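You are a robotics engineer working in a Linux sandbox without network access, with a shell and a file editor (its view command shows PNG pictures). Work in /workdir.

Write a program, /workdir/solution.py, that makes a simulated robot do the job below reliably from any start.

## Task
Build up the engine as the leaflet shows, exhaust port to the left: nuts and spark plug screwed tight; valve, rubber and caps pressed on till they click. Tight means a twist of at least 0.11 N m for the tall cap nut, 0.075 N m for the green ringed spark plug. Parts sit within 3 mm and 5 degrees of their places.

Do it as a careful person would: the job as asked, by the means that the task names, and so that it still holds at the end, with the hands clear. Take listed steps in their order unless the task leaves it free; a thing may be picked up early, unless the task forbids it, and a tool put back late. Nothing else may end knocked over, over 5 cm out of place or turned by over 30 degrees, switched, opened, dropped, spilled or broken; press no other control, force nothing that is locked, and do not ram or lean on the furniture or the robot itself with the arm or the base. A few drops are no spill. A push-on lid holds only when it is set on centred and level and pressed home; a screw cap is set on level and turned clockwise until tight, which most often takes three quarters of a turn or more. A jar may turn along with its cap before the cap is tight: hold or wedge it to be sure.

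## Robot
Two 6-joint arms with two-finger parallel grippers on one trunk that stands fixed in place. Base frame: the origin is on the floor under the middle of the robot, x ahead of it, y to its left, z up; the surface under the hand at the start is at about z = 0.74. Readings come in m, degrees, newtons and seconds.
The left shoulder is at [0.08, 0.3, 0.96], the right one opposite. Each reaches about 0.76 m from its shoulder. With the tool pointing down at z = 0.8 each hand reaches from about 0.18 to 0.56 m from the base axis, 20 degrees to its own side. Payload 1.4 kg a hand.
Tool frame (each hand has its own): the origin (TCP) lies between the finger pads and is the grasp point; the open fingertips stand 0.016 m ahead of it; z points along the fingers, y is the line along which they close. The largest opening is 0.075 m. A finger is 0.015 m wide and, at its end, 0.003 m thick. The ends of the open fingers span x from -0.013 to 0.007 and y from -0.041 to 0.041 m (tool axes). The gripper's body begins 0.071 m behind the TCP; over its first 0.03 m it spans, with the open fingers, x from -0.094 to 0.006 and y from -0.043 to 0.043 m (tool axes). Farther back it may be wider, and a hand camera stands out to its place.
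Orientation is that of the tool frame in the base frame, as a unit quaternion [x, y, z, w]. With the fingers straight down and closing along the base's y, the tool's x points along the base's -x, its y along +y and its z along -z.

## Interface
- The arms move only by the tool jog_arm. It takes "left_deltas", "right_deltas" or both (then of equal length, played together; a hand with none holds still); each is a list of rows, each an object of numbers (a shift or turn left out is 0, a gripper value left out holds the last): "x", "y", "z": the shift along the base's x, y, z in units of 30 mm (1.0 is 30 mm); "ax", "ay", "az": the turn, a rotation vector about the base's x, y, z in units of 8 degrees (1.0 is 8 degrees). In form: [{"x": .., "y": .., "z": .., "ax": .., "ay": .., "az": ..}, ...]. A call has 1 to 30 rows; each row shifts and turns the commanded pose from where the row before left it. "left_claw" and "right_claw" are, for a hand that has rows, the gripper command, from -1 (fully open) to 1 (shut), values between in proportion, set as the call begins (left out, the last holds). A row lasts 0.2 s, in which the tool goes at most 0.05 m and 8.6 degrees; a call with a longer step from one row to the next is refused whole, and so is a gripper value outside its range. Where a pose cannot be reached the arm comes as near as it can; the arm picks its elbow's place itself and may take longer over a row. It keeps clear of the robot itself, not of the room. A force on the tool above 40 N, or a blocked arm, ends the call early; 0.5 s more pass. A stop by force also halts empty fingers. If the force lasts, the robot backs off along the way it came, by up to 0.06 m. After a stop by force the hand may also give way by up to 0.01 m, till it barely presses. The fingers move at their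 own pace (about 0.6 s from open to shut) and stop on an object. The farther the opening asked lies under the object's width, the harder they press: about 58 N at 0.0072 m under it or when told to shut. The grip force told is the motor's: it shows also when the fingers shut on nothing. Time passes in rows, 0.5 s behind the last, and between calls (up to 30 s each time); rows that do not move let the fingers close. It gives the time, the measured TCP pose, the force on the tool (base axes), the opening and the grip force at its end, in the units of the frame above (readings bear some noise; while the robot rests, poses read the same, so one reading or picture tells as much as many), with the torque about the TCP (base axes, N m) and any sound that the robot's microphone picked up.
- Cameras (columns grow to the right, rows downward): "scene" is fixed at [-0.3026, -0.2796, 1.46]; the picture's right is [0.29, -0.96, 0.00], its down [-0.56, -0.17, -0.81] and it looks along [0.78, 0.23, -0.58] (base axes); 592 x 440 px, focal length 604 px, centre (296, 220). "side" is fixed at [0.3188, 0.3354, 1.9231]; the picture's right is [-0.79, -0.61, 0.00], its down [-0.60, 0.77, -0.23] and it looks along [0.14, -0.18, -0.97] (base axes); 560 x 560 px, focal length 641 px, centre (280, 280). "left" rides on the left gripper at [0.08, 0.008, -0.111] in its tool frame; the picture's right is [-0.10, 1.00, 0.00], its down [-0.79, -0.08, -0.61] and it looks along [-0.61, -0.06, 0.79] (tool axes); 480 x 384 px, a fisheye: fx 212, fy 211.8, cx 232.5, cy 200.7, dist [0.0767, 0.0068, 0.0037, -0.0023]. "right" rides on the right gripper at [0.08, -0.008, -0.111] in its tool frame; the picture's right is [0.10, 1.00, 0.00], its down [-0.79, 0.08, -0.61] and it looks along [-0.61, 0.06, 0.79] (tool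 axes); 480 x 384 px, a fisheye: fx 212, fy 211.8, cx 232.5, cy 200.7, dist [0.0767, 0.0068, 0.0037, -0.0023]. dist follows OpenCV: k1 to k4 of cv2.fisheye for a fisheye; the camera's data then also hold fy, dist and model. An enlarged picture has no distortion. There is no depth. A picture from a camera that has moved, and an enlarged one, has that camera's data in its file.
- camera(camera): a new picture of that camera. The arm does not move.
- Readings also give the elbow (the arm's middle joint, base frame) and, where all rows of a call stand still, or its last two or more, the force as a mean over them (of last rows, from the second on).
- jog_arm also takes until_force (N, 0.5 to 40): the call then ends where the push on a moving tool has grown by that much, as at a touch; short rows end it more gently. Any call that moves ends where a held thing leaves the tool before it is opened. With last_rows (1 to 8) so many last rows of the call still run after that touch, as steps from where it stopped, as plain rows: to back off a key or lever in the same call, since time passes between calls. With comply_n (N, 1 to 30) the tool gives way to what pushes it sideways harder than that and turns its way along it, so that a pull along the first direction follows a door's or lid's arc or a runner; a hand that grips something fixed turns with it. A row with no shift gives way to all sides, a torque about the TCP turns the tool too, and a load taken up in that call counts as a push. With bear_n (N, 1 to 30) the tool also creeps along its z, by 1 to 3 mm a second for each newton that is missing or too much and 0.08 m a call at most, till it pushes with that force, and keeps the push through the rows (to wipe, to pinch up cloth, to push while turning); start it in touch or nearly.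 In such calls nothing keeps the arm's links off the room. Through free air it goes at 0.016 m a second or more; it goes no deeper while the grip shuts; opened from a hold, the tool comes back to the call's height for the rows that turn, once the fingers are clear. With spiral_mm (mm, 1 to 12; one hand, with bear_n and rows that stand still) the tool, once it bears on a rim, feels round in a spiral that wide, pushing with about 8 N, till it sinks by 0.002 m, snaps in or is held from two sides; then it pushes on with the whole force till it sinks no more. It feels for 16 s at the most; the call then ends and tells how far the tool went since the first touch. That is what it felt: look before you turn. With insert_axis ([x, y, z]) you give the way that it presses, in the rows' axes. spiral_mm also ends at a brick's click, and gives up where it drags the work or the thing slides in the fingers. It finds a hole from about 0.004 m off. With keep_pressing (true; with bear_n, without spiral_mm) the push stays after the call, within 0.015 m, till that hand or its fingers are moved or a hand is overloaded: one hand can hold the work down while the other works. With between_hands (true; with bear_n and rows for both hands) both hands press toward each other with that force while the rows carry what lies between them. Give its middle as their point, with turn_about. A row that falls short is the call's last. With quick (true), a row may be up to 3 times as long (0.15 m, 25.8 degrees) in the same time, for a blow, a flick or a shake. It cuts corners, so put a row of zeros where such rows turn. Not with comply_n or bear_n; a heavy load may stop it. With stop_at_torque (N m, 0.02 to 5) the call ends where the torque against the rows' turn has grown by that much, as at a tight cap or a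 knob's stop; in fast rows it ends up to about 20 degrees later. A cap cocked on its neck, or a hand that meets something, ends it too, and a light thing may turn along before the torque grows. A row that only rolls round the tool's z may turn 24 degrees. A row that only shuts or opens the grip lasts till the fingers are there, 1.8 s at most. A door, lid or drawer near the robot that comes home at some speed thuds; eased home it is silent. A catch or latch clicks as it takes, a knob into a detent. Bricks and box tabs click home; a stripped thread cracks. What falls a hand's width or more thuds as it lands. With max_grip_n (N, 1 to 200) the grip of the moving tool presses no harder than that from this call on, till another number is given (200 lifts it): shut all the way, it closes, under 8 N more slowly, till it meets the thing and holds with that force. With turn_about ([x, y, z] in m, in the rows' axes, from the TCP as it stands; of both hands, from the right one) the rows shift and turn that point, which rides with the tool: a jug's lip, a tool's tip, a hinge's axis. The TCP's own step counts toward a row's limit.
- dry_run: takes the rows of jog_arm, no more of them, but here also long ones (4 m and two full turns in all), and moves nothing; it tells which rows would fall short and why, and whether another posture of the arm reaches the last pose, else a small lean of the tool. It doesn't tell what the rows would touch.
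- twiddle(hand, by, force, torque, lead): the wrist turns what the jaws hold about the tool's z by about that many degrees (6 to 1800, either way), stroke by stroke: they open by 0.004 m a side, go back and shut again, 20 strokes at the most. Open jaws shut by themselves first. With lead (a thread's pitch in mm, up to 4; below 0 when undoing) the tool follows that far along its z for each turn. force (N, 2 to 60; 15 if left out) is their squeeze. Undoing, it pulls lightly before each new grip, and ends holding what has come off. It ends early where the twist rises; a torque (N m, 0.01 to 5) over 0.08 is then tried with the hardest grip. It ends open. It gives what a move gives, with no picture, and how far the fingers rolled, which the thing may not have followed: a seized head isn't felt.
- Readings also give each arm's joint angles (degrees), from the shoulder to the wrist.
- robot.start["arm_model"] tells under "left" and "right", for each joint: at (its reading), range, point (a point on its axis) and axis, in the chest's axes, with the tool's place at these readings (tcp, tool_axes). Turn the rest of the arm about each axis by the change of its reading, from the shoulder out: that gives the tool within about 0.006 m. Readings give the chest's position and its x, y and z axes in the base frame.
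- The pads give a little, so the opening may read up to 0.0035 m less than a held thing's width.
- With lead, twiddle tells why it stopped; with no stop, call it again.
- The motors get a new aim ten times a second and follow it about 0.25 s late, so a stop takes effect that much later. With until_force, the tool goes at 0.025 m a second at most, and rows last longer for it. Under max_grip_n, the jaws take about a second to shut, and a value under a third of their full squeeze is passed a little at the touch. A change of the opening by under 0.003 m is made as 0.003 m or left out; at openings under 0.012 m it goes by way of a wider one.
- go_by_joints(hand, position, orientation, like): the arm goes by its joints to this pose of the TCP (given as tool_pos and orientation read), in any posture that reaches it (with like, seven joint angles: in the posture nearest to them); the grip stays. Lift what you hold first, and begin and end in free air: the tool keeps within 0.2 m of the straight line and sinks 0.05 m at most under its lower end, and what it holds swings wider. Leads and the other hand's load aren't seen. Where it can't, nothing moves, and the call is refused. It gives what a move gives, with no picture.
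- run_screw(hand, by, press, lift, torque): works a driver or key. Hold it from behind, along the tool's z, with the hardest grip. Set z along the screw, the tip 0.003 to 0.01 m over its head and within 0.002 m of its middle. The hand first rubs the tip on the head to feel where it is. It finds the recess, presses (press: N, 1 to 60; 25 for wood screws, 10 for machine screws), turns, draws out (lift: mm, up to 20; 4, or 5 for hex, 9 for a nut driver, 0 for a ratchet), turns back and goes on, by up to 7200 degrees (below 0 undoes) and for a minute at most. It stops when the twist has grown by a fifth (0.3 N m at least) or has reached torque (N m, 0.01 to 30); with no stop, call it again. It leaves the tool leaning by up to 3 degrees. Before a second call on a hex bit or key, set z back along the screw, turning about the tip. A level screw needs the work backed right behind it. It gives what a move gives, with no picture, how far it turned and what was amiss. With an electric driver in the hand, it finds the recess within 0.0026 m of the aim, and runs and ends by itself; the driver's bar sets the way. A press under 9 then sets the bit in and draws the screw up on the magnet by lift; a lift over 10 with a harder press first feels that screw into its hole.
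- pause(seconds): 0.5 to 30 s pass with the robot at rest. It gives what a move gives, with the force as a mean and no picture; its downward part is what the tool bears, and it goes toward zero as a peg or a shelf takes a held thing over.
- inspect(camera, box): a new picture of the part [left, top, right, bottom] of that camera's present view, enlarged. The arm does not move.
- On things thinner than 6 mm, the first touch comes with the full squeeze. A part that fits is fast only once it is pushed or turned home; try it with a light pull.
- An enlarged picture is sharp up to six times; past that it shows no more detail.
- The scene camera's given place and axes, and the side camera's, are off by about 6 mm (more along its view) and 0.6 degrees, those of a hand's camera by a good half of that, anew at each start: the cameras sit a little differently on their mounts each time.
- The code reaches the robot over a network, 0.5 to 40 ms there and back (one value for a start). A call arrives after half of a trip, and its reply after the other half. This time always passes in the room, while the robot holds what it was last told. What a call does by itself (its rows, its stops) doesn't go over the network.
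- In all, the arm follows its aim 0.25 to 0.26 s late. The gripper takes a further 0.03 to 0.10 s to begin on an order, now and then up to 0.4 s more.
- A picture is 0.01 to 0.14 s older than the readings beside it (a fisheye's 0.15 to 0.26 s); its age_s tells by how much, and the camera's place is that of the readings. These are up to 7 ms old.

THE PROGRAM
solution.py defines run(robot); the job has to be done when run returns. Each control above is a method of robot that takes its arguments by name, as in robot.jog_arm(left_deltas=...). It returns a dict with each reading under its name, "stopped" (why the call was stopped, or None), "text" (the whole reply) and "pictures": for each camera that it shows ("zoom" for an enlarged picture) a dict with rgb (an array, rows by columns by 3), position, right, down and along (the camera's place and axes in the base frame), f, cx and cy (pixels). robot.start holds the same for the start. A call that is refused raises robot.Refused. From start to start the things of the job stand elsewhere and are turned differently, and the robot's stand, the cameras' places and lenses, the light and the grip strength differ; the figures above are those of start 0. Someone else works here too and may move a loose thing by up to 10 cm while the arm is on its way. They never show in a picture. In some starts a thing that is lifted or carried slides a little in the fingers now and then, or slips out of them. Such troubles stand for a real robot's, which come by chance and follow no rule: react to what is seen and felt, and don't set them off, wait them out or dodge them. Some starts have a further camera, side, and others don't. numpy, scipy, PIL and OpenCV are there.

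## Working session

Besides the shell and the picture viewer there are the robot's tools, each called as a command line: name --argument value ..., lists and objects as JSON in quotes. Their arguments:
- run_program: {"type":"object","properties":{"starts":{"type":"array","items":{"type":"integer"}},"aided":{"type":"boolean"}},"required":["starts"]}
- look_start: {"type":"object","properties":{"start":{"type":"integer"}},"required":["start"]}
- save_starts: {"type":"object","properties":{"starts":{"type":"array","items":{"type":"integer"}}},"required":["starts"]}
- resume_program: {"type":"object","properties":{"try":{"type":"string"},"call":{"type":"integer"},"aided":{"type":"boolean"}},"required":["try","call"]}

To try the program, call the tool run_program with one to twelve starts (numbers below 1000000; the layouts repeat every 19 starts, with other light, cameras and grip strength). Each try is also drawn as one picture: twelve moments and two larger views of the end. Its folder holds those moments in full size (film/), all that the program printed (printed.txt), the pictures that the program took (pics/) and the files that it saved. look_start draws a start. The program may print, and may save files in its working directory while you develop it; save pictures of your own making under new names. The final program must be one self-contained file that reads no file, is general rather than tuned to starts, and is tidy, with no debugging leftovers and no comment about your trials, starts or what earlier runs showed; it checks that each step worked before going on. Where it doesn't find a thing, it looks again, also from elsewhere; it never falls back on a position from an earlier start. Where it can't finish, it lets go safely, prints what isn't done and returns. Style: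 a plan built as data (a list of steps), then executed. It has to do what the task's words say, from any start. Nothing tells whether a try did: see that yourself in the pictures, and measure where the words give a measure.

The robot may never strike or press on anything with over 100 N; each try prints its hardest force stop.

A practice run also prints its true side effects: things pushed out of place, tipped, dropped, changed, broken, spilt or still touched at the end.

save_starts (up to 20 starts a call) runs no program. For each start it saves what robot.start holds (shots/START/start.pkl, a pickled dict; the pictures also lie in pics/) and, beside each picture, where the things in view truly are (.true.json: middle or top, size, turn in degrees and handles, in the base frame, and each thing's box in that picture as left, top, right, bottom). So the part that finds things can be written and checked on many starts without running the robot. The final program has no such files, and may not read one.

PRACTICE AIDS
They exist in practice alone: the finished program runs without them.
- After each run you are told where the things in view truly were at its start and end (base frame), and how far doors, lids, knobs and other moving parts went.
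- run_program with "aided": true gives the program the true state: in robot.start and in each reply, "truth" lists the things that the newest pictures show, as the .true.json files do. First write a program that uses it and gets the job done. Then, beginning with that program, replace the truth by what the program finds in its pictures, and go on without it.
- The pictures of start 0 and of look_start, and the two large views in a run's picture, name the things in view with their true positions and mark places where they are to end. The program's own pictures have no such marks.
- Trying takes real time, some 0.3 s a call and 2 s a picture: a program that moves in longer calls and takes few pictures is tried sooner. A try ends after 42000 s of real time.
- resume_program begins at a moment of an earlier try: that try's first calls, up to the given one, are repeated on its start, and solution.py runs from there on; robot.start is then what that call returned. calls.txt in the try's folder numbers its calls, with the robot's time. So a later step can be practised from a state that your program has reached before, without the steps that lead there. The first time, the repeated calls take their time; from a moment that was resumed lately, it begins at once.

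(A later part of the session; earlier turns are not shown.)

```bash
cd /workdir; cat src/a_geometry.py src/b_shapes.py
```

```text
import itertools
import math

import cv2
import numpy as np
from scipy.spatial import ConvexHull
from scipy.spatial.transform import Rotation

cv2.setNumThreads(1)

MM = 1e-3
DEG = math.pi / 180
TABLE = 0.74
X, Y, Z = np.eye(3)


class Trouble(Exception):
    """A step did not come out as it should."""


# ---------------------------------------------------------------- geometry

def unit(v):
    return v / np.maximum(np.linalg.norm(v, axis=-1, keepdims=True), 1e-12)


def norm(v):
    return float(np.linalg.norm(v))


def wrap(angle, period=2 * math.pi):
    return (angle + period / 2) % period - period / 2


def rot(vector):
    return cv2.Rodrigues(np.asarray(vector, float))[0]


def rotvec(matrix):
    return Rotation.from_matrix(matrix).as_rotvec()


def pose(position=(0, 0, 0), matrix=None):
    T = np.eye(4)
    T[:3, 3] = position
    if matrix is not None:
        T[:3, :3] = matrix
    return T


def turn(axis, angle):
    return pose(matrix=rot(np.asarray(axis, float) * angle))


def inv(T):
    return pose(-T[:3, :3].T @ T[:3, 3], T[:3, :3].T)


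def apply(T, points):
    return np.asarray(points, float) @ T[:3, :3].T + T[:3, 3]


def shifted(T, by):
    return pose(T[:3, 3] + by, T[:3, :3])


def about(point, matrix):
    """The motion that turns everything round a point."""
    return pose(point - matrix @ point, matrix)


def nudge(T, step):
    """T moved by a shift and a turn given in its own axes."""
    return T @ pose(step[:3], rot(step[3:]))


def between(A, B):
    """The step, in A's axes, that nudges A to B."""
    D = inv(A) @ B
    return np.r_[D[:3, 3], rotvec(D[:3, :3])]


def gap(A, B):
    """The shift and the turn from A to B, in base axes."""
    return np.r_[B[:3, 3] - A[:3, 3], rotvec(B[:3, :3] @ A[:3, :3].T)]


def blend(A, B, share):
    step = gap(A, B) * share
    return pose(A[:3, 3] + step[:3], rot(step[3:]) @ A[:3, :3])


def swing(a, b):
    """The least turn that takes direction a to direction b."""
    axis = np.cross(a, b)
    return rot(unit(axis) * math.atan2(norm(axis), float(np.dot(a, b))))


def angle(a, b):
    return math.atan2(norm(np.cross(a, b)), float(np.dot(a, b)))


def heading(v):
    return math.atan2(v[1], v[0])


def compass(yaw):
    return np.array([math.cos(yaw), math.sin(yaw), 0.0])


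def polygon(radius, corners, phase=0.0):
    a = phase + np.arange(corners) * 2 * math.pi / corners
    return radius * np.c_[np.cos(a), np.sin(a)]


def rounded(width, depth, radius, steps=4):
    """The outline of a rectangle with round corners."""
    points = []
    for k, (sx, sy) in enumerate([(1, 1), (-1, 1), (-1, -1), (1, -1)]):
        a = (k + np.linspace(0, 1, steps + 1 if radius else 1)) * math.pi / 2
        points.append(np.c_[sx * (width / 2 - radius) + radius * np.cos(a),
                            sy * (depth / 2 - radius) + radius * np.sin(a)])
    return np.vstack(points)


def level(outline, z):
    return np.c_[outline, np.full(len(outline), float(z))]


def at(x=0.0, y=0.0, z=0.0, axis=Z):
    """A place in a shape (mm), with its z along the given axis."""
    return pose((x, y, z), swing(Z, np.asarray(axis, float)))


HERE = at()


class Shape:
    """A rigid thing, drawn in mm: its sharp edges, its round flanks and convex solids with colours."""

    def __init__(self, spacing):
        self.spacing = spacing
        self.edge_list, self.flank_list, self.hulls, self.colours = [], [], [], []
        self.bore = 0.0

    def count(self, length, least=1):
        return max(least, round(length / self.spacing))

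    def line(self, a, b, place=HERE):
        a, b = apply(place, [a, b])
        n = self.count(norm(b - a))
        share = (np.arange(n)[:, None] + 0.5) / n
        self.edge_list.append(np.c_[(a + share * (b - a)) * MM, np.tile(unit(b - a), (n, 1))])

    def loop(self, outline, z, place=HERE):
        points = level(outline, z)
        for a, b in zip(points, np.roll(points, -1, 0)):
            self.line(a, b, place)

    def ring(self, radius, z, place=HERE):
        circle = polygon(1.0, self.count(2 * math.pi * radius, 12), 0.1)
        along = level(circle @ [[0, 1], [-1, 0]], 0) @ place[:3, :3].T
        self.edge_list.append(np.c_[apply(place, level(circle * radius, z)) * MM, along])

    def flank(self, low, high, place=HERE):
        """The outline of a cone between two (radius, z) pairs; it depends on the viewpoint."""
        n = self.count(abs(high[1] - low[1]))
        share = (np.arange(n) + 0.5) / n
        radius, z = (low[k] + share * (high[k] - low[k]) for k in (0, 1))
        slope = (high[0] - low[0]) / (high[1] - low[1])
        self.flank_list.append(np.c_[apply(place, np.outer(z, Z)) * MM, np.tile(place[:3, 2], (n, 1)),
                                     radius * MM, np.full(n, slope)])

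    def solid(self, points, colour, place=HERE):
        self.hulls.append(apply(place, points) * MM)
        self.colours.append(colour)

    def box(self, low, high, colour, place=HERE):
        self.solid(list(itertools.product(*zip(low, high))), colour, place)

    def lathe(self, profile, colour, place=HERE, rings=None):
        """A convex turned piece through (radius, z) pairs."""
        for k, (radius, z) in enumerate(profile):
            if rings is None or k in rings:
                self.ring(radius, z, place)
        for low, high in zip(profile, profile[1:]):
            if abs(high[1] - low[1]) > 2.2:
                self.flank(low, high, place)
        self.solid(np.vstack([level(polygon(r, 16), z) for r, z in profile]), colour, place)

    def prism(self, outline, low, high, colour, place=HERE, loops=(0, 1), uprights=True):
        for k in loops:
            self.loop(outline, (low, high)[k], place)
        if uprights:
            for x, y in outline:
                self.line((x, y, low), (x, y, high), place)
        self.solid(np.vstack([level(outline, low), level(outline, high)]), colour, place)

    def slab(self, width, depth, radius, low, high, colour, place=HERE, loops=(0, 1)):
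        """A block with round upright corners."""
        self.prism(rounded(width, depth, radius), low, high, colour, place, loops, uprights=False)
        if high - low > 4:
            for x, y in rounded(width - 2 * radius, depth - 2 * radius, 0):
                self.flank((radius, low), (radius, high), place @ at(x, y))

    def finish(self):
        self.edges = np.vstack(self.edge_list + [np.zeros((0, 6))])
        self.flanks = np.vstack(self.flank_list + [np.zeros((0, 8))])
        faces = []
        for points in self.hulls:
            planes = ConvexHull(points).equations
            faces.append(planes[np.unique(planes.round(4) + 0.0, axis=0, return_index=True)[1]])
        self.planes = np.vstack(faces).astype(np.float32)
        self.first = np.cumsum([0] + [len(f) for f in faces[:-1]])
        self.corners = np.vstack(self.hulls)
        self.low, self.high = self.corners.min(0), self.corners.max(0)
        self.middle = (self.low + self.high) / 2
        skin = np.vstack([self.corners, self.edges[:, :3]])
        skin = skin[np.unique(np.round(skin / self.spacing / (3 * MM)), axis=0, return_index=True)[1]]
        self.skin = np.c_[skin, np.zeros(len(skin))]
        self.radius = float(np.linalg.norm(self.corners - self.middle, axis=1).max())
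        return self

    def outline(self, eye):
        """Points and directions of all edges that may show from the eye, and which of them exist."""
        centre, axis = self.flanks[:, :3], self.flanks[:, 3:6]
        radius, slope = self.flanks[:, 6:7], self.flanks[:, 7:8]
        up = np.sum((eye - centre) * axis, 1, keepdims=True)
        out = eye - centre - up * axis
        far = np.linalg.norm(out, axis=1, keepdims=True) + 1e-9
        cosine = (radius + slope * up) / far
        exists = np.abs(cosine[:, 0]) < 0.97
        sine = np.sqrt(1 - np.minimum(cosine ** 2, 1))
        radial = [cosine * out / far + sign * sine * np.cross(axis, out / far) for sign in (1, -1)]
        points = np.vstack([self.edges[:, :3]] + [centre + radius * r for r in radial])
        along = np.vstack([self.edges[:, 3:]] + [unit(axis + slope * r) for r in radial])
        return points, along, np.r_[np.ones(len(self.edges), bool), exists, exists]

    def entry(self, eye, points, grow):
        """For each ray from the eye to a point and each solid: the share of the way at which it enters."""
        start = self.planes[:, :3] @ eye.astype(np.float32) + self.planes[:, 3] - np.float32(grow)
        rate = self.planes[:, :3] @ (points - eye).T.astype(np.float32)
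        rate[np.abs(rate) < 1e-9] = 1e-9
        share = -start[:, None] / rate
        enter = np.maximum.reduceat(np.where(rate < 0, share, np.float32(0)), self.first)
        leave = np.minimum.reduceat(np.where(rate > 0, share, np.float32(1e9)), self.first)
        return np.where(enter < leave, enter, np.inf)

    def hides(self, eye, points, grow):
        way = points - eye
        share = np.clip(way @ (self.middle - eye) / np.sum(way * way, 1), 0, 1)
        near = np.linalg.norm(eye + share[:, None] * way - self.middle, axis=1) < self.radius + 2 * max(grow, 0)
        hidden = np.zeros(len(points), bool)
        if near.any():
            hidden[near] = self.entry(eye, points[near], grow).min(0) < 1
        return hidden

    def distance(self, points):
        """About how far each point is outside the shape; below zero inside it."""
        heights = self.planes[:, :3] @ points.T.astype(np.float32) + self.planes[:, 3:]
        outside = np.maximum.reduceat(heights, self.first).min(0)
        return np.maximum(outside, self.bore * MM - np.hypot(*points[:, :2].T)) if self.bore else outside

    def gap(self, points, radii):
        """The least gap to a set of balls; gaps over 4 cm are only rough."""
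        far = np.linalg.norm(points - np.clip(points, self.low, self.high), axis=1) - radii
        near = far < 0.04
        if near.any():
            far[near] = np.maximum(self.distance(points[near]) - radii[near], np.where(far[near] > 0, far[near], -1))
        return float(far.min())


# ---------------------------------------------------------------- the things (mm)

STUDS = [(29, 29), (-29, -29), (29, -29), (-29, 29)]
DECK, STUD_TOP = 92.0, 184.2


def engine_shape():
    s = Shape(2.5)
    s.prism(rounded(269.5, 149.3, 0), 0, 5.6, "red", at(55.1))
    for x, y in itertools.product((-69, 179.2), (-64, 64)):
        s.prism(polygon(5.5, 6), 5.6, 10.1, "grey", at(x, y), loops=(1,), uprights=False)
    s.slab(86.2, 86.2, 12, 84, DECK, "grey", loops=(1,))
    s.box((-39, -39, 10), (39, 39, 84), "grey")
    s.ring(26.6, DECK)
    for x, y in STUDS:
        s.lathe([(3.2, DECK), (3.2, 167.7)], "black", at(x, y), rings=(1,))
        s.lathe([(3.35, 167.7), (3.35, STUD_TOP)], "grey", at(x, y), rings=(1,))
    for x, y in STUDS[:2]:
        s.ring(5.65, DECK, at(x, y))
    s.lathe([(21.1, 96), (21.1, 130.5), (19.6, 132.2)], "grey", rings=(1, 2))
    for z in (128, 126.4, 124.4, 122.7):
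        s.ring(21.1, z)
    s.slab(48, 52.1, 6, 72, 86.2, "grey", at(86), loops=())
    s.loop(rounded(48, 52.1, 6), 88, at(86))
    s.loop(rounded(28.4, 36.5, 0), 88, at(86))
    s.loop(rounded(26.8, 34.8, 0), 87, at(86))
    s.lathe([(13.45, 78), (13.45, 86.2)], "grey", at(140, -12), rings=())
    s.ring(13.45, 88, at(140, -12))
    s.ring(8.15, 87.7, at(140, -12))
    s.lathe([(34.3, -32.3), (34.3, 32.3)], "grey", at(124.1, 0, 45.7, Y))
    s.lathe([(34.9, 43.4), (34.9, 51.9), (29, 58)], "black", at(0, 0, 42.9, -Y))
    s.solid(np.vstack([level(polygon(22, 12), z) for z in (32, 50)]), "black", at(124.1, 0, 45.7, -Y))
    s.box((0, -31, 10), (130, 31, 72), "grey")
    s.box((-40, -39, 10), (100, -31, 62), "grey")
    for x in (-57.8, 173.9):
        s.lathe([(10.4, -19), (10.4, 19)], "grey", at(x, 0, 22.1, Y), rings=())
        for side in (-1, 1):
            s.box((x - 12, side * 20, 6), (x + 12, side * 30, 34), "red")
    return s.finish()


def hexagon(across):
    return polygon(across / math.sqrt(3), 6)


def oil_cap_shape():
    s = Shape(1.0)
    s.lathe([(6.8, 0), (8, 1.2), (8, 10.2)], "yellow")
    s.ring(8.05, 6.3)
    s.ring(8.05, 3.7)
    s.lathe([(13, 10.2), (13, 22.2), (11, 24.2)], "yellow")
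    return s.finish()


def valve_shape():
    s = Shape(1.5)
    tip, neck = level(rounded(4, 32, 0), 0), level(rounded(26, 34, 0), 22)
    s.solid(np.vstack([tip, neck, neck + 4 * Z]), "black")
    s.loop(tip[:, :2], 0)
    for low, high in zip(tip, neck):
        s.line(low, high)
    s.slab(44, 48, 6, 26, 34, "grey")
    s.lathe([(13, 34), (13, 43), (12, 44)], "grey")
    s.ring(8.9, 44)
    return s.finish()


def rubber_shape():
    s = Shape(1.2)
    s.lathe([(18, 0), (18, 29), (17, 30)], "black")
    s.lathe([(18.35, 18), (18.35, 25.2)], "grey")
    s.ring(13.3, 30)
    s.ring(14, 0)
    return s.finish()


def dowel_shape():
    s = Shape(0.8)
    s.lathe([(4.5, 0), (5, 0.5), (5, 15.5), (4.5, 16)], "grey", rings=(1, 2))
    s.ring(3.6, 0)
    s.ring(3.6, 16)
    return s.finish()


def gasket_shape(width, bore, hole, colour):
    s = Shape(2.0)
    s.slab(width, width, 12, 0, 1.5, colour)
    for z in (0, 1.5):
        s.ring(bore, z)
        for x, y in STUDS:
            s.ring(hole, z, at(x, y))
    s.bore = bore
    return s.finish()


def barrel_shape():
    s = Shape(2.5)
    s.lathe([(25.5, 0), (25.5, 10)], "black", rings=(0,))
    for z in np.linspace(10, 71, 7):
        s.slab(94, 94, 12, z, z + 3, "black")
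    s.slab(76, 76, 12, 10, 73, "black", loops=())
    s.prism(rounded(76, 76, 12), 73, 74.1, "grey", loops=(1,), uprights=False)
    s.ring(21.2, 74.1)
    for x, y in STUDS:
        s.ring(5.25, 74.1, at(x, y))
    s.lathe([(15, 38), (15, 68)], "grey", at(0, 0, 38, -X), rings=(1,))
    s.ring(11.4, 68, at(0, 0, 38, -X))
    s.bore = 21.2
    return s.finish()


def head_shape():
    s = Shape(2.0)
    s.slab(94, 94, 12, 0, 12, "grey")
    s.ring(7.6, 12)
    for x, y in STUDS:
        s.ring(4.4, 12, at(x, y))
    sideways = pose(matrix=np.c_[Y, Z, X])
    for side in (1, -1):
        for x, end, top in ((15.1, 46, 14.7), (43, 40, 12.9)):
            outline = np.array([(-end, 12), (end, 12), (end, 18.7), (top, 32), (-top, 32), (-end, 18.7)])
            s.prism(outline, side * x - 1.5, side * x + 1.5, "grey", sideways)
        s.prism(np.array([(17, 12), (46, 12), (46, 18.7), (17, 30.6)]) * [side, 1], -1.5, 1.5, "grey", sideways)
    return s.finish()


def washer_shape():
    s = Shape(0.8)
    s.lathe([(8, 0), (8, 2.5)], "yellow")
    s.ring(3.9, 0)
    s.ring(3.9, 2.5)
    return s.finish()


def nut_shape():
    s = Shape(0.8)
    s.prism(hexagon(13), 0, 24.8, "grey")
    s.solid(np.vstack([level(hexagon(13), 24.8), level(hexagon(11), 26)]), "grey")
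    s.loop(hexagon(11), 26)
    s.ring(4.4, 0)
    return s.finish()


def plug_shape():
    s = Shape(1.0)
    s.lathe([(5.5, 0), (6.8, 1), (6.8, 12)], "black", rings=(0, 2))
    s.lathe([(10, 12), (10, 20)], "grey")
    s.prism(hexagon(20.6), 20, 29.2, "grey")
    s.lathe([(6, 29.2), (6, 60.4), (5, 61.9)], "grey")
    s.lathe([(3, 61.9), (3, 69.3)], "grey")
    for z in (33.9, 35, 36.4, 37.5):
        s.ring(6.05, z)
    return s.finish()


def plug_cap_shape():
    s = Shape(1.0)
    s.lathe([(10.5, 0), (10.5, 36), (7, 46)], "red", rings=(0, 2))
    s.ring(7.8, 0)
    return s.finish()


WASHER_RIBS = [(x, -27) for x in (-75, -25, 25, 75)]
PEGS = [(x, 15) for x in (-75, -25, 25, 75)] + [(-120, 0), (120, 0)]


def board_shape():
    s = Shape(2.5)
    s.prism(rounded(279.5, 99.5, 0), 0, 8, "wood")
    for x, y in PEGS:
        s.lathe([(3, 8), (3, 14)], "wood", at(x, y))
    for x, y in WASHER_RIBS:
        s.prism(rounded(6, 24, 0), 8, 15, "wood", at(x, y))
    return s.finish()


def rack_shape():
    s = Shape(2.5)
    s.prism(rounded(220, 60, 0), 0, 4, "wood")
    for y in (-18, 18):
        s.prism(rounded(220, 8, 0), 4, 14, "wood", at(0, y))
    return s.finish()


def block_shape():
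    s = Shape(3.0)
    s.prism(rounded(140, 140, 0), 0, 28, "wood")
    s.loop(rounded(27.8, 35.8, 0), 28, at(0, 35))
    s.ring(7.45, 28, at(-45, -35))
    s.ring(8.45, 28, at(45, -35))
    return s.finish()


def leaflet_shape():
    s = Shape(6.0)
    face = pose((0, 0, 6.5), rot(X * 60 * DEG)) @ at(0, 150)
    s.prism(rounded(420, 300, 0), -3, 0, "paper", face, loops=(1,), uprights=False)
    s.box((-210, 0, 0), (210, 170, 5), "paper")
    return s.finish()


# Along a finger: z, the x of its sloping edge, and the y of its inner and outer faces.
FINGER = np.array([(16, -5.5, -0.1, 2.8), (-10.8, -29.7, 0.7, 7.5), (-28, -45.5, 1.8, 14.7), (-40, -62, 2.6, 19.7),
                   (-46, -77, 3.0, 22.2), (-50, -96, 3.0, 24), (-59, -96, 3.0, 25)])
FINGER_EDGE = 5.5


def finger_shape(side):
    s = Shape(2.0)
    cuts = np.array([[(FINGER_EDGE, side * outer, z), (FINGER_EDGE, side * inner, z), (x, side * inner, z),
                      (x, side * min(outer, 15), z)] for z, x, inner, outer in FINGER])
    for k in range(len(cuts) - 1):
        s.solid(np.vstack(cuts[k:k + 2]), "black")
        for a, b in zip(cuts[k, :3], cuts[k + 1, :3]):
            if k < 3:
                s.line(a, b)
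    s.line(cuts[0, 0], cuts[0, 1])
    s.line(cuts[0, 1], cuts[0, 2])
    s.box((-96, -side * 30, -68), (6, side * 25, -59), "black")
    return s.finish()


def palm_shape():
    s = Shape(3.0)
    s.box((-95, -44, -86), (6, 44, -66), "black")
    s.solid(np.vstack([level(polygon(32, 12), z) for z in (-86, -200)]), "black", at(-43.5))
    return s.finish()


def camera_shape():
    s = Shape(3.0)
    s.box((-20, -12, -132), (100, 12, -112), "black")
    return s.finish()


def finger_balls():
    """Balls (x, y, z, radius) that cover the finger on the +y side; they are finest at the tip."""
    balls = []
    for z in (16, 13, 10, 6, 2, -3, -9, -16, -24, -33, -42, -50, -60):
        far, inner, outer = (np.interp(-z, -FINGER[:, 0], FINGER[:, k]) for k in (1, 2, 3))
        radius = min((outer - inner) / 2, (16 - z) / 8)
        for x in np.linspace(FINGER_EDGE - radius, far + radius, 2 + round((FINGER_EDGE - far) / (4 + 2 * radius))):
            balls += [(x, y, z, radius) for y in {round(inner + radius, 1), round(outer - radius, 1)}]
    return np.array(balls) * MM


FINGER_BALLS = finger_balls()
PALM_BALLS = np.array([(x, y, -74, 14) for x in (-84, -64, -44, -24, -4) for y in (-32, -11, 11, 32)]
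                      + [(-43.5, 0, z, 32) for z in (-100, -125, -150, -175)] + [(-80, 0, -95, 18)]
                      + [(x, 0, -124, 10) for x in (0, 18, 36, 54, 70)] + [(88, 0, -121, 21)]) * MM
FINGERS, PALM, CAMERA = {side: finger_shape(side) for side in (1, -1)}, palm_shape(), camera_shape()
```

```bash
cd /workdir; cat src/c_vision.py src/d_linkage.py
```

```text
# ---------------------------------------------------------------- fitting shapes to pictures

class Frame:
    """A pose within a parent frame, with what is known of it before a fit."""

    def __init__(self, T, parent=None, shape=None):
        self.T, self.parent, self.shape = T.copy(), parent, shape
        self.prior, self.info, self.spread = self.T, np.zeros((6, 6)), np.zeros((6, 6))

    def world(self):
        return self.T if self.parent is None else self.parent.world() @ self.T

    def chain(self):
        return [self] + ([] if self.parent is None else self.parent.chain())

    def doubt(self, shift, turn_by, axes=None):
        """Take the pose as known to these standard deviations, along its own axes or the given ones."""
        sigma = np.r_[np.broadcast_to(shift, 3), np.broadcast_to(turn_by, 3)]
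        R = np.eye(3) if axes is None else axes.T @ self.world()[:3, :3]
        both = np.kron(np.eye(2), R)
        self.prior, self.info = self.T.copy(), both.T @ np.diag(sigma ** -2.0) @ both
        return self


class View:
    """A pinhole picture, taken from a frame whose axes are right, down and along."""

    def __init__(self, picture, frame):
        self.rgb, self.frame = picture["rgb"], frame
        self.f, self.centre = float(picture["f"]), np.array([picture["cx"], picture["cy"]]) - 0.5
        self.size = np.array(self.rgb.shape[1::-1])
        self.soft = cv2.GaussianBlur(self.rgb.astype(np.float32), (0, 0), 0.7)
        self.maps, self.covers = {}, []

    def eye(self):
        return self.frame.world()[:3, 3]

    def project(self, points):
        p = apply(inv(self.frame.world()), points)
        return p[..., :2] / np.maximum(p[..., 2:], 1e-3) * self.f + self.centre

    def inside(self, pixels, border=3):
        return np.all((pixels >= border) & (pixels < self.size - 1 - border), axis=-1)

    def ray(self, pixels):
        flat = (np.asarray(pixels, float) - self.centre) / self.f
        return unit(np.concatenate([flat, np.ones_like(flat[..., :1])], -1)) @ self.frame.world()[:3, :3].T

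    def on_level(self, pixels, z):
        ray = self.ray(pixels)
        return self.eye() + ray * (z - self.eye()[2]) / np.minimum(ray[..., 2:], -1e-3)

    def pixel_size(self, point):
        return float(apply(inv(self.frame.world()), point)[2]) / self.f

    def normals(self, points, along):
        """Pixels of edge points, the normals there, and how squarely each edge is seen."""
        pixels = self.project(points)
        step = self.project(points + along * 1e-4) - pixels
        square = np.linalg.norm(np.cross(unit(points - self.eye()), along), axis=1)
        return pixels, unit(step) @ np.array([[0.0, 1], [-1, 0]]), square

    def steps(self, pixels, normals, reach):
        """The offsets and strengths of colour steps along each normal."""
        offsets = np.arange(-reach - 2, reach + 3, dtype=np.float32)
        profile = 0
        for side in (-1.2, 0, 1.2):
            centre = pixels + side * normals[:, ::-1] * [1, -1]
            grid = (centre[:, None] + offsets[None, :, None] * normals[:, None]).astype(np.float32)
            profile = profile + cv2.remap(self.soft, grid, None, cv2.INTER_LINEAR,
                                          borderMode=cv2.BORDER_REPLICATE) / 3
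        change = np.linalg.norm(profile[:, 2:] - profile[:, :-2], axis=2)
        before, peak, after = change[:, :-2], change[:, 1:-1], change[:, 2:]
        is_peak = (peak > before) & (peak >= after)
        exact = offsets[2:-2] + 0.5 * (after - before) / np.maximum(2 * peak - before - after, 1e-3) * is_peak
        contrast = np.maximum(peak - 2.5, 0) / (profile[:, 2:-2].mean(2) + 40)
        strength = is_peak * contrast / (contrast + 0.06)
        best = np.argsort(-strength, axis=1)[:, :6]
        return np.take_along_axis(exact, best, 1), np.take_along_axis(strength, best, 1)

    def edge_maps(self, shrink):
        """How strongly an edge of each of eight directions lies at or next to each pixel."""
        if shrink not in self.maps:
            small = cv2.resize(self.soft, None, fx=1 / shrink, fy=1 / shrink, interpolation=cv2.INTER_AREA)
            gx, gy = (cv2.Sobel(small, cv2.CV_32F, k, 1 - k) / 4 for k in (1, 0))
            xx, xy, yy = (np.einsum("ijk,ijk->ij", a, b) for a, b in ((gx, gx), (gx, gy), (gy, gy)))
            contrast = np.maximum(np.sqrt(xx + yy) - 3, 0) / (small.mean(2) + 40)
            strength = contrast / (contrast + 0.1) / (xx + yy + 1e-3) ** 3
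            maps = []
            for c, s in polygon(1.0, 16)[:8].astype(np.float32):
                response = strength * (c * c * xx + 2 * c * s * xy + s * s * yy) ** 3
                maps.append(cv2.GaussianBlur(response, (0, 0), 0.7))
            self.maps[shrink] = maps
        return self.maps[shrink]


def unhidden(view, points, covers, owner=None):
    """Which of the points the covering bodies leave in sight."""
    seen = np.ones(len(points), bool)
    for body in covers:
        if not seen.any():
            break
        back = inv(body.world())
        grow = -0.25 * MM if body is owner else getattr(body, "halo", -0.25 * MM)
        seen[seen] = ~body.shape.hides(apply(back, view.eye()), apply(back, points[seen]), grow)
    return seen


def visible(view, body, covers, most, border=4):
    """The edge points of a body that a view shows: their numbers, points and directions in its frame."""
    T = body.world()
    points, along, exists = body.shape.outline(apply(inv(T), view.eye()))
    pixels, _, square = view.normals(apply(T, points), along @ T[:3, :3].T)
    keep = np.flatnonzero(exists & view.inside(pixels, border) & (square > 0.3))
    keep = keep[thinned(len(keep), 3 * most)]
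    keep = keep[unhidden(view, apply(T, points[keep]), [body] + [c for c in view.covers + list(covers) if c is not body], body)]
    keep = keep[thinned(len(keep), most)]
    return keep, points[keep], along[keep]


def thinned(count, most):
    return np.sort(np.argsort(np.arange(count) * 0.618034 % 1)[:most])


class Trace:
    """The edges of one body in one view, with the colour steps found near them."""

    def __init__(self, view, body, covers, reach, most):
        self.view, self.body = view, body
        self.numbers, self.points, along = visible(view, body, covers, most)
        T = body.world()
        self.pixels, self.normals, _ = view.normals(apply(T, self.points), along @ T[:3, :3].T)
        self.offsets = self.strengths = np.zeros((0, 1))
        if len(self.points):
            self.offsets, self.strengths = view.steps(self.pixels, self.normals, reach)

    def match(self, sigma):
        """The distance from each edge point to its likeliest step, and the belief in that step."""
        moved = np.sum((self.view.project(apply(self.body.world(), self.points)) - self.pixels) * self.normals, 1)
        errors = self.offsets - moved[:, None]
        belief = self.strengths * np.exp(-0.5 * (errors / sigma) ** 2)
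        best = belief.argmax(1)[:, None]
        return np.take_along_axis(errors, best, 1)[:, 0], np.take_along_axis(belief, best, 1)[:, 0]

    def pull(self):
        """The world points, and how a shift of each moves its pixel along the normal."""
        world = apply(self.body.world(), self.points)
        camera = self.view.frame.world()
        p = apply(inv(camera), world)
        slope = np.c_[self.normals, -np.sum(self.normals * p[:, :2], 1) / p[:, 2]] * self.view.f / p[:, 2:]
        return world, slope @ camera[:3, :3].T

    def jacobian(self, free):
        world, slope = self.pull()
        J = np.zeros((len(world), 6 * len(free)))
        for k, frame in enumerate(free):
            sign = (frame in self.body.chain()) - (frame in self.view.frame.chain())
            if sign:
                T = frame.world()
                J[:, 6 * k:6 * k + 6] = sign * np.c_[slope @ T[:3, :3], np.cross(world - T[:3, 3], slope) @ T[:3, :3]]
        return J


def fit(pairs, free, covers=(), reach=8, most=350):
    """Move the free frames till each (view, body) pair's edges lie on colour steps.

    Gives for each pair the share of its edge points that found a step, and how many there were."""
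    evidence = np.zeros((6 * len(free),) * 2)
    for span, sigmas in ((reach, np.geomspace(max(reach * 0.6, 1.6), 1.6, 6)), (4, (1.5, 1.2, 1.0, 0.8, 0.8))):
        traces = [Trace(view, body, covers, span, most) for view, body in pairs]
        for sigma in sigmas:
            evidence, push = np.zeros_like(evidence), np.zeros(len(evidence))
            for trace in traces:
                if len(trace.points):
                    errors, belief = trace.match(sigma)
                    weight = belief / (belief + 0.25) / max(sigma, 1.0) ** 2 / (1 + len(errors) / 150)
                    J = trace.jacobian(free)
                    evidence += J.T @ (J * weight[:, None])
                    push += J.T @ (weight * errors)
            total = evidence.copy()
            for k, frame in enumerate(free):
                own = slice(6 * k, 6 * k + 6)
                total[own, own] += frame.info
                push[own] -= frame.info @ between(frame.prior, frame.T)
            step = np.linalg.solve(total, push)
            for k, frame in enumerate(free):
                frame.T = nudge(frame.T, step[6 * k:6 * k + 6])
    spread = np.linalg.inv(total)
    for k, frame in enumerate(free):
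        frame.spread = spread[6 * k:6 * k + 6, 6 * k:6 * k + 6]
    return [(float(np.mean(np.minimum(t.match(1.2)[1] / 0.5, 1))) if len(t.points) else 0.0, len(t.points))
            for t in traces]


def gather(layers, pixels, reach):
    """The mean of each pixel's layer round that pixel, for every shift up to reach."""
    total = np.zeros((2 * reach + 1,) * 2, np.float32)
    for layer, (u, v) in zip(layers, np.round(pixels).astype(int).tolist()):
        top, left = max(v - reach, 0), max(u - reach, 0)
        patch = layer[top:max(v + reach + 1, 0), left:max(u + reach + 1, 0)]
        top, left = top - v + reach, left - u + reach
        total[top:top + patch.shape[0], left:left + patch.shape[1]] += patch
    return total / max(len(pixels), 1)


def edge_scores(view, pixels, normals, shrink, reach):
    maps = view.edge_maps(shrink)
    direction = np.round(np.arctan2(normals[:, 1], normals[:, 0]) * 8 / math.pi).astype(int) % 8
    return gather([maps[d] for d in direction], (pixels + 0.5) / shrink - 0.5, reach)


def best_shift(scores, shrink):
    v, u = np.unravel_index(scores.argmax(), scores.shape)
    return float(scores[v, u]), (np.array([u, v]) - len(scores) // 2) * float(shrink)


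def guesses(view, body, covers, motions, reach, shrink, keep=1, most=160):
    """Try world motions of a body, each with every small shift in the picture; the best, with their scores."""
    found, T = [], body.world()
    _, points, along = visible(view, body, covers, most, border=-reach * shrink // 2)
    if len(points) < 8:
        return [(0.0, np.eye(4))]
    for motion in motions:
        world = apply(motion @ T, points)
        pixels, normals, _ = view.normals(world, along @ (motion @ T)[:3, :3].T)
        score, shift = best_shift(edge_scores(view, pixels, normals, shrink, reach), shrink)
        middle = pixels.mean(0)
        found.append((score, about(view.eye(), swing(view.ray(middle), view.ray(middle + shift))) @ motion))
    return sorted(found, key=lambda item: -item[0])[:keep]


def move_frame(frame, motion):
    """Move a frame by a motion given in base axes."""
    frame.T = frame.T @ inv(frame.world()) @ motion @ frame.world()


# ---------------------------------------------------------------- an arm's joints

JOINTS = [0, 1, 3, 4, 5, 6]
DOWN = np.diag([-1.0, 1.0, -1.0])
MASSES = np.array([0, 1.47, 0.98, 0.47, 0.4, 0.9])
OFFSET, SAG, PLAY, BASE, MOUNT = (slice(k, k + 6) for k in range(0, 30, 6))
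USUAL_ERRORS = np.r_[np.zeros(6), np.array([0, 0.04, 0.1, 0.25, 0.4, 0]) * DEG,
                     np.array([-0.2, -0.06, -0.05, -0.1, -0.17, -0.1]) * DEG, np.zeros(12)]
ERROR_SPREAD = np.r_[np.full(6, 2.5 * DEG), np.array([0.01, 0.05, 0.1, 0.25, 0.3, 0.1]) * DEG,
                     np.full(6, 0.1 * DEG), np.full(3, 2 * MM), 0.7 * DEG, 1.2 * DEG, 0.01 * DEG,
                     np.full(3, 0.4 * MM), np.full(3, 0.15 * DEG)]


def turns(axis, angles):
    """The matrices that turn about one of the three axes."""
    R = np.zeros(np.shape(angles) + (3, 3))
    i, j = (axis + 1) % 3, (axis + 2) % 3
    R[..., axis, axis] = 1
    R[..., i, i] = R[..., j, j] = np.cos(angles)
    R[..., j, i] = np.sin(angles)
    R[..., i, j] = -R[..., j, i]
    return R


class Linkage:
    """The geometry of one arm, and the errors of its joint readings as learnt from pictures."""

    def __init__(self, start, side):
        model = start["arm_model"][side]
        rest = np.radians(model["at"])[JOINTS]
        points, axes = np.array(model["point"])[JOINTS], unit(np.array(model["axis"])[JOINTS])
        wrist = points[4] + axes[4] * np.dot(points[5] - points[4], axes[4])
        steps = np.diff(np.vstack([points[:4], wrist]), axis=0)
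        self.bars = (steps[:, 2] + 1j * (steps @ np.cross(axes[1], Z))) * np.exp(-1j * np.r_[0, np.cumsum(rest[1:4])])
        self.foot = points[0] + start["chest position"]
        self.tip = np.array(model["tool_axes"]) @ (model["tcp"] - wrist)
        self.limits = np.radians(model["range"])[JOINTS]
        self.limits[0] = -100 * DEG, 100 * DEG
        self.errors, self.spread = USUAL_ERRORS.copy(), np.diag(ERROR_SPREAD ** 2)

    def links(self, angles):
        """For joint angles (one set or many): a point on each axis, the axes, and the tool's pose."""
        pitch = np.cumsum(angles[..., 1:4], -1)
        flat = self.bars[0] + np.cumsum(self.bars[1:] * np.exp(1j * pitch), -1)
        flat = np.concatenate([0 * flat[..., :1], 0 * flat[..., :1] + self.bars[0], flat, flat[..., -1:]], -1)
        plane = turns(2, angles[..., 0])
        points = self.foot + flat.imag[..., None] * plane[..., None, :, 0] + flat.real[..., None] * Z
        fork = plane @ turns(1, pitch[..., 2] - math.pi)
        T = np.zeros(angles.shape[:-1] + (4, 4))
        T[..., :3, :3] = fork @ turns(0, math.pi / 2 - angles[..., 4]) @ DOWN @ turns(2, angles[..., 5])
        T[..., :3, 3], T[..., 3, 3] = points[..., 5, :] + T[..., :3, :3] @ self.tip, 1
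        across = plane[..., 1]
        return points, np.stack([plane[..., 2], across, across, across, -fork[..., 0], T[..., :3, 2]], -2), T

    def solve(self, T):
        """The joint angles for tool poses, and by what angle they keep clear of their limits."""
        wrist = T[..., :3, 3] - T[..., :3, :3] @ self.tip - self.foot
        swivel = np.arctan2(wrist[..., 1], wrist[..., 0])
        R = turns(2, -swivel) @ T[..., :3, :3]
        pitch = np.arctan2(-R[..., 0, 2], -R[..., 2, 2]) + math.pi
        rest = wrist[..., 2] + 1j * np.hypot(wrist[..., 0], wrist[..., 1]) - self.bars[0]
        rest = rest - self.bars[3] * np.exp(1j * pitch)
        upper, fore = np.abs(self.bars[1:3])
        cosine = (np.abs(rest) ** 2 - upper ** 2 - fore ** 2) / (2 * upper * fore)
        bend = np.arccos(np.clip(cosine, -1, 1))
        elbow = bend - np.angle(self.bars[2] / self.bars[1])
        shoulder = np.angle(rest / (self.bars[1] + self.bars[2] * np.exp(1j * elbow)))
        angles = np.stack([swivel, shoulder, elbow, wrap(pitch - shoulder - elbow),
                           np.arccos(np.clip(R[..., 1, 2], -1, 1)), np.arctan2(R[..., 1, 0], R[..., 1, 1])], -1)
        room = np.minimum(angles - self.limits[:, 0], self.limits[:, 1] - angles).min(-1)
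        return angles, np.minimum(room, bend - 12 * DEG - np.maximum(np.abs(cosine) - 1, 0))

    def weight(self, angles):
        """The torque of the arm's weight about each joint."""
        points, axes, T = self.links(angles)
        ends = np.concatenate([points[..., 1:, :], (T @ [-0.04, 0, -0.04, 1])[..., None, :3]], -2)
        outer = np.cumsum(MASSES[::-1])[::-1, None]
        moments = np.cumsum((MASSES[:, None] * (points + ends) / 2)[..., ::-1, :], -2)[..., ::-1, :] - outer * points
        return 9.8 * (axes[..., 1] * moments[..., 0] - axes[..., 0] * moments[..., 1])

    def base(self):
        return shifted(about(self.foot, rot(self.errors[BASE][3:])), self.errors[BASE][:3])

    def slip(self, q, lead=0.0):
        """True joint angles less their readings; lead is how far the command is ahead of the readings."""
        return self.errors[OFFSET] + self.errors[SAG] * self.weight(q) + self.errors[PLAY] * np.tanh(lead / 0.005)

    def true(self, q, lead=0.0):
        """The links where they truly are at the given readings."""
        points, axes, T = self.links(q + self.slip(q, lead))
        base = self.base()
        return apply(base, points), axes @ base[:3, :3].T, base @ T

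    def readings(self, T):
        """The readings at which the tool truly has these poses, and the room left to the limits."""
        angles, room = self.solve(inv(self.base()) @ T)
        q = angles - self.slip(angles - self.errors[OFFSET])
        return q, np.minimum(room, np.minimum(q - self.limits[:, 0], self.limits[:, 1] - q).min(-1))

    def jacobian(self, q, point=None):
        points, axes, T = self.true(q)
        return np.c_[np.cross(axes, (T[:3, 3] if point is None else point) - points), axes].T

    def influence(self, q, lead):
        """The tool's true pose, and how each error nudges it."""
        T = self.true(q, lead)[2]
        back = np.kron(np.eye(2), T[:3, :3].T)
        J = back @ self.jacobian(q)
        base = np.eye(6)
        base[:3, 3:] = np.cross(np.eye(3), T[:3, 3] - self.foot).T
        return T, np.hstack([J, J * self.weight(q), J * np.tanh(lead / 0.005), back @ base, np.eye(6)])


def calibrate(sightings, engine, engine_free):
    """Fit the arms' errors, and the engine's place, to hand poses that were seen relative to the engine."""
    linkages = list(dict.fromkeys(s[0] for s in sightings))
    size = len(ERROR_SPREAD)
    sigma = np.r_[np.array([0.05, 0.05, 0.2]) * (1 if engine_free else 1e-7), np.tile(ERROR_SPREAD, len(linkages))]
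    roughness = np.diag(np.r_[np.full(3, 0.5 * MM), np.full(3, 0.1 * DEG)] ** 2)
    for round_number in range(4):
        total = np.diag(sigma ** -2.0)
        push = total @ np.concatenate([np.zeros(3)] + [USUAL_ERRORS - k.errors for k in linkages])
        for linkage, q, lead, seen, spread in sightings:
            T, influence = linkage.influence(q, lead)
            J = np.zeros((6, len(sigma)))
            first = 3 + size * linkages.index(linkage)
            J[:, first:first + size] = influence
            J[:3, :3] = -T[:3, :3].T @ np.c_[X, Y, np.cross(Z, T[:3, 3] - engine.T[:3, 3])]
            J[3:, 2] = -T[2, :3]
            error = between(nudge(T, linkage.errors[MOUNT]), engine.T @ seen)
            weight = np.linalg.inv(spread + roughness)
            if round_number:
                weight /= 1 + error @ weight @ error / 30
            total += J.T @ weight @ J
            push += J.T @ weight @ error
        spread = np.linalg.inv(total * np.outer(sigma, sigma)) * np.outer(sigma, sigma)
        step = spread @ push
        engine.T = pose(engine.T[:3, 3] + [step[0], step[1], 0], rot(Z * step[2]) @ engine.T[:3, :3])
        for k, linkage in enumerate(linkages):
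            own = slice(3 + size * k, 3 + size * (k + 1))
            linkage.errors, linkage.spread = linkage.errors + step[own], spread[own, own]
```

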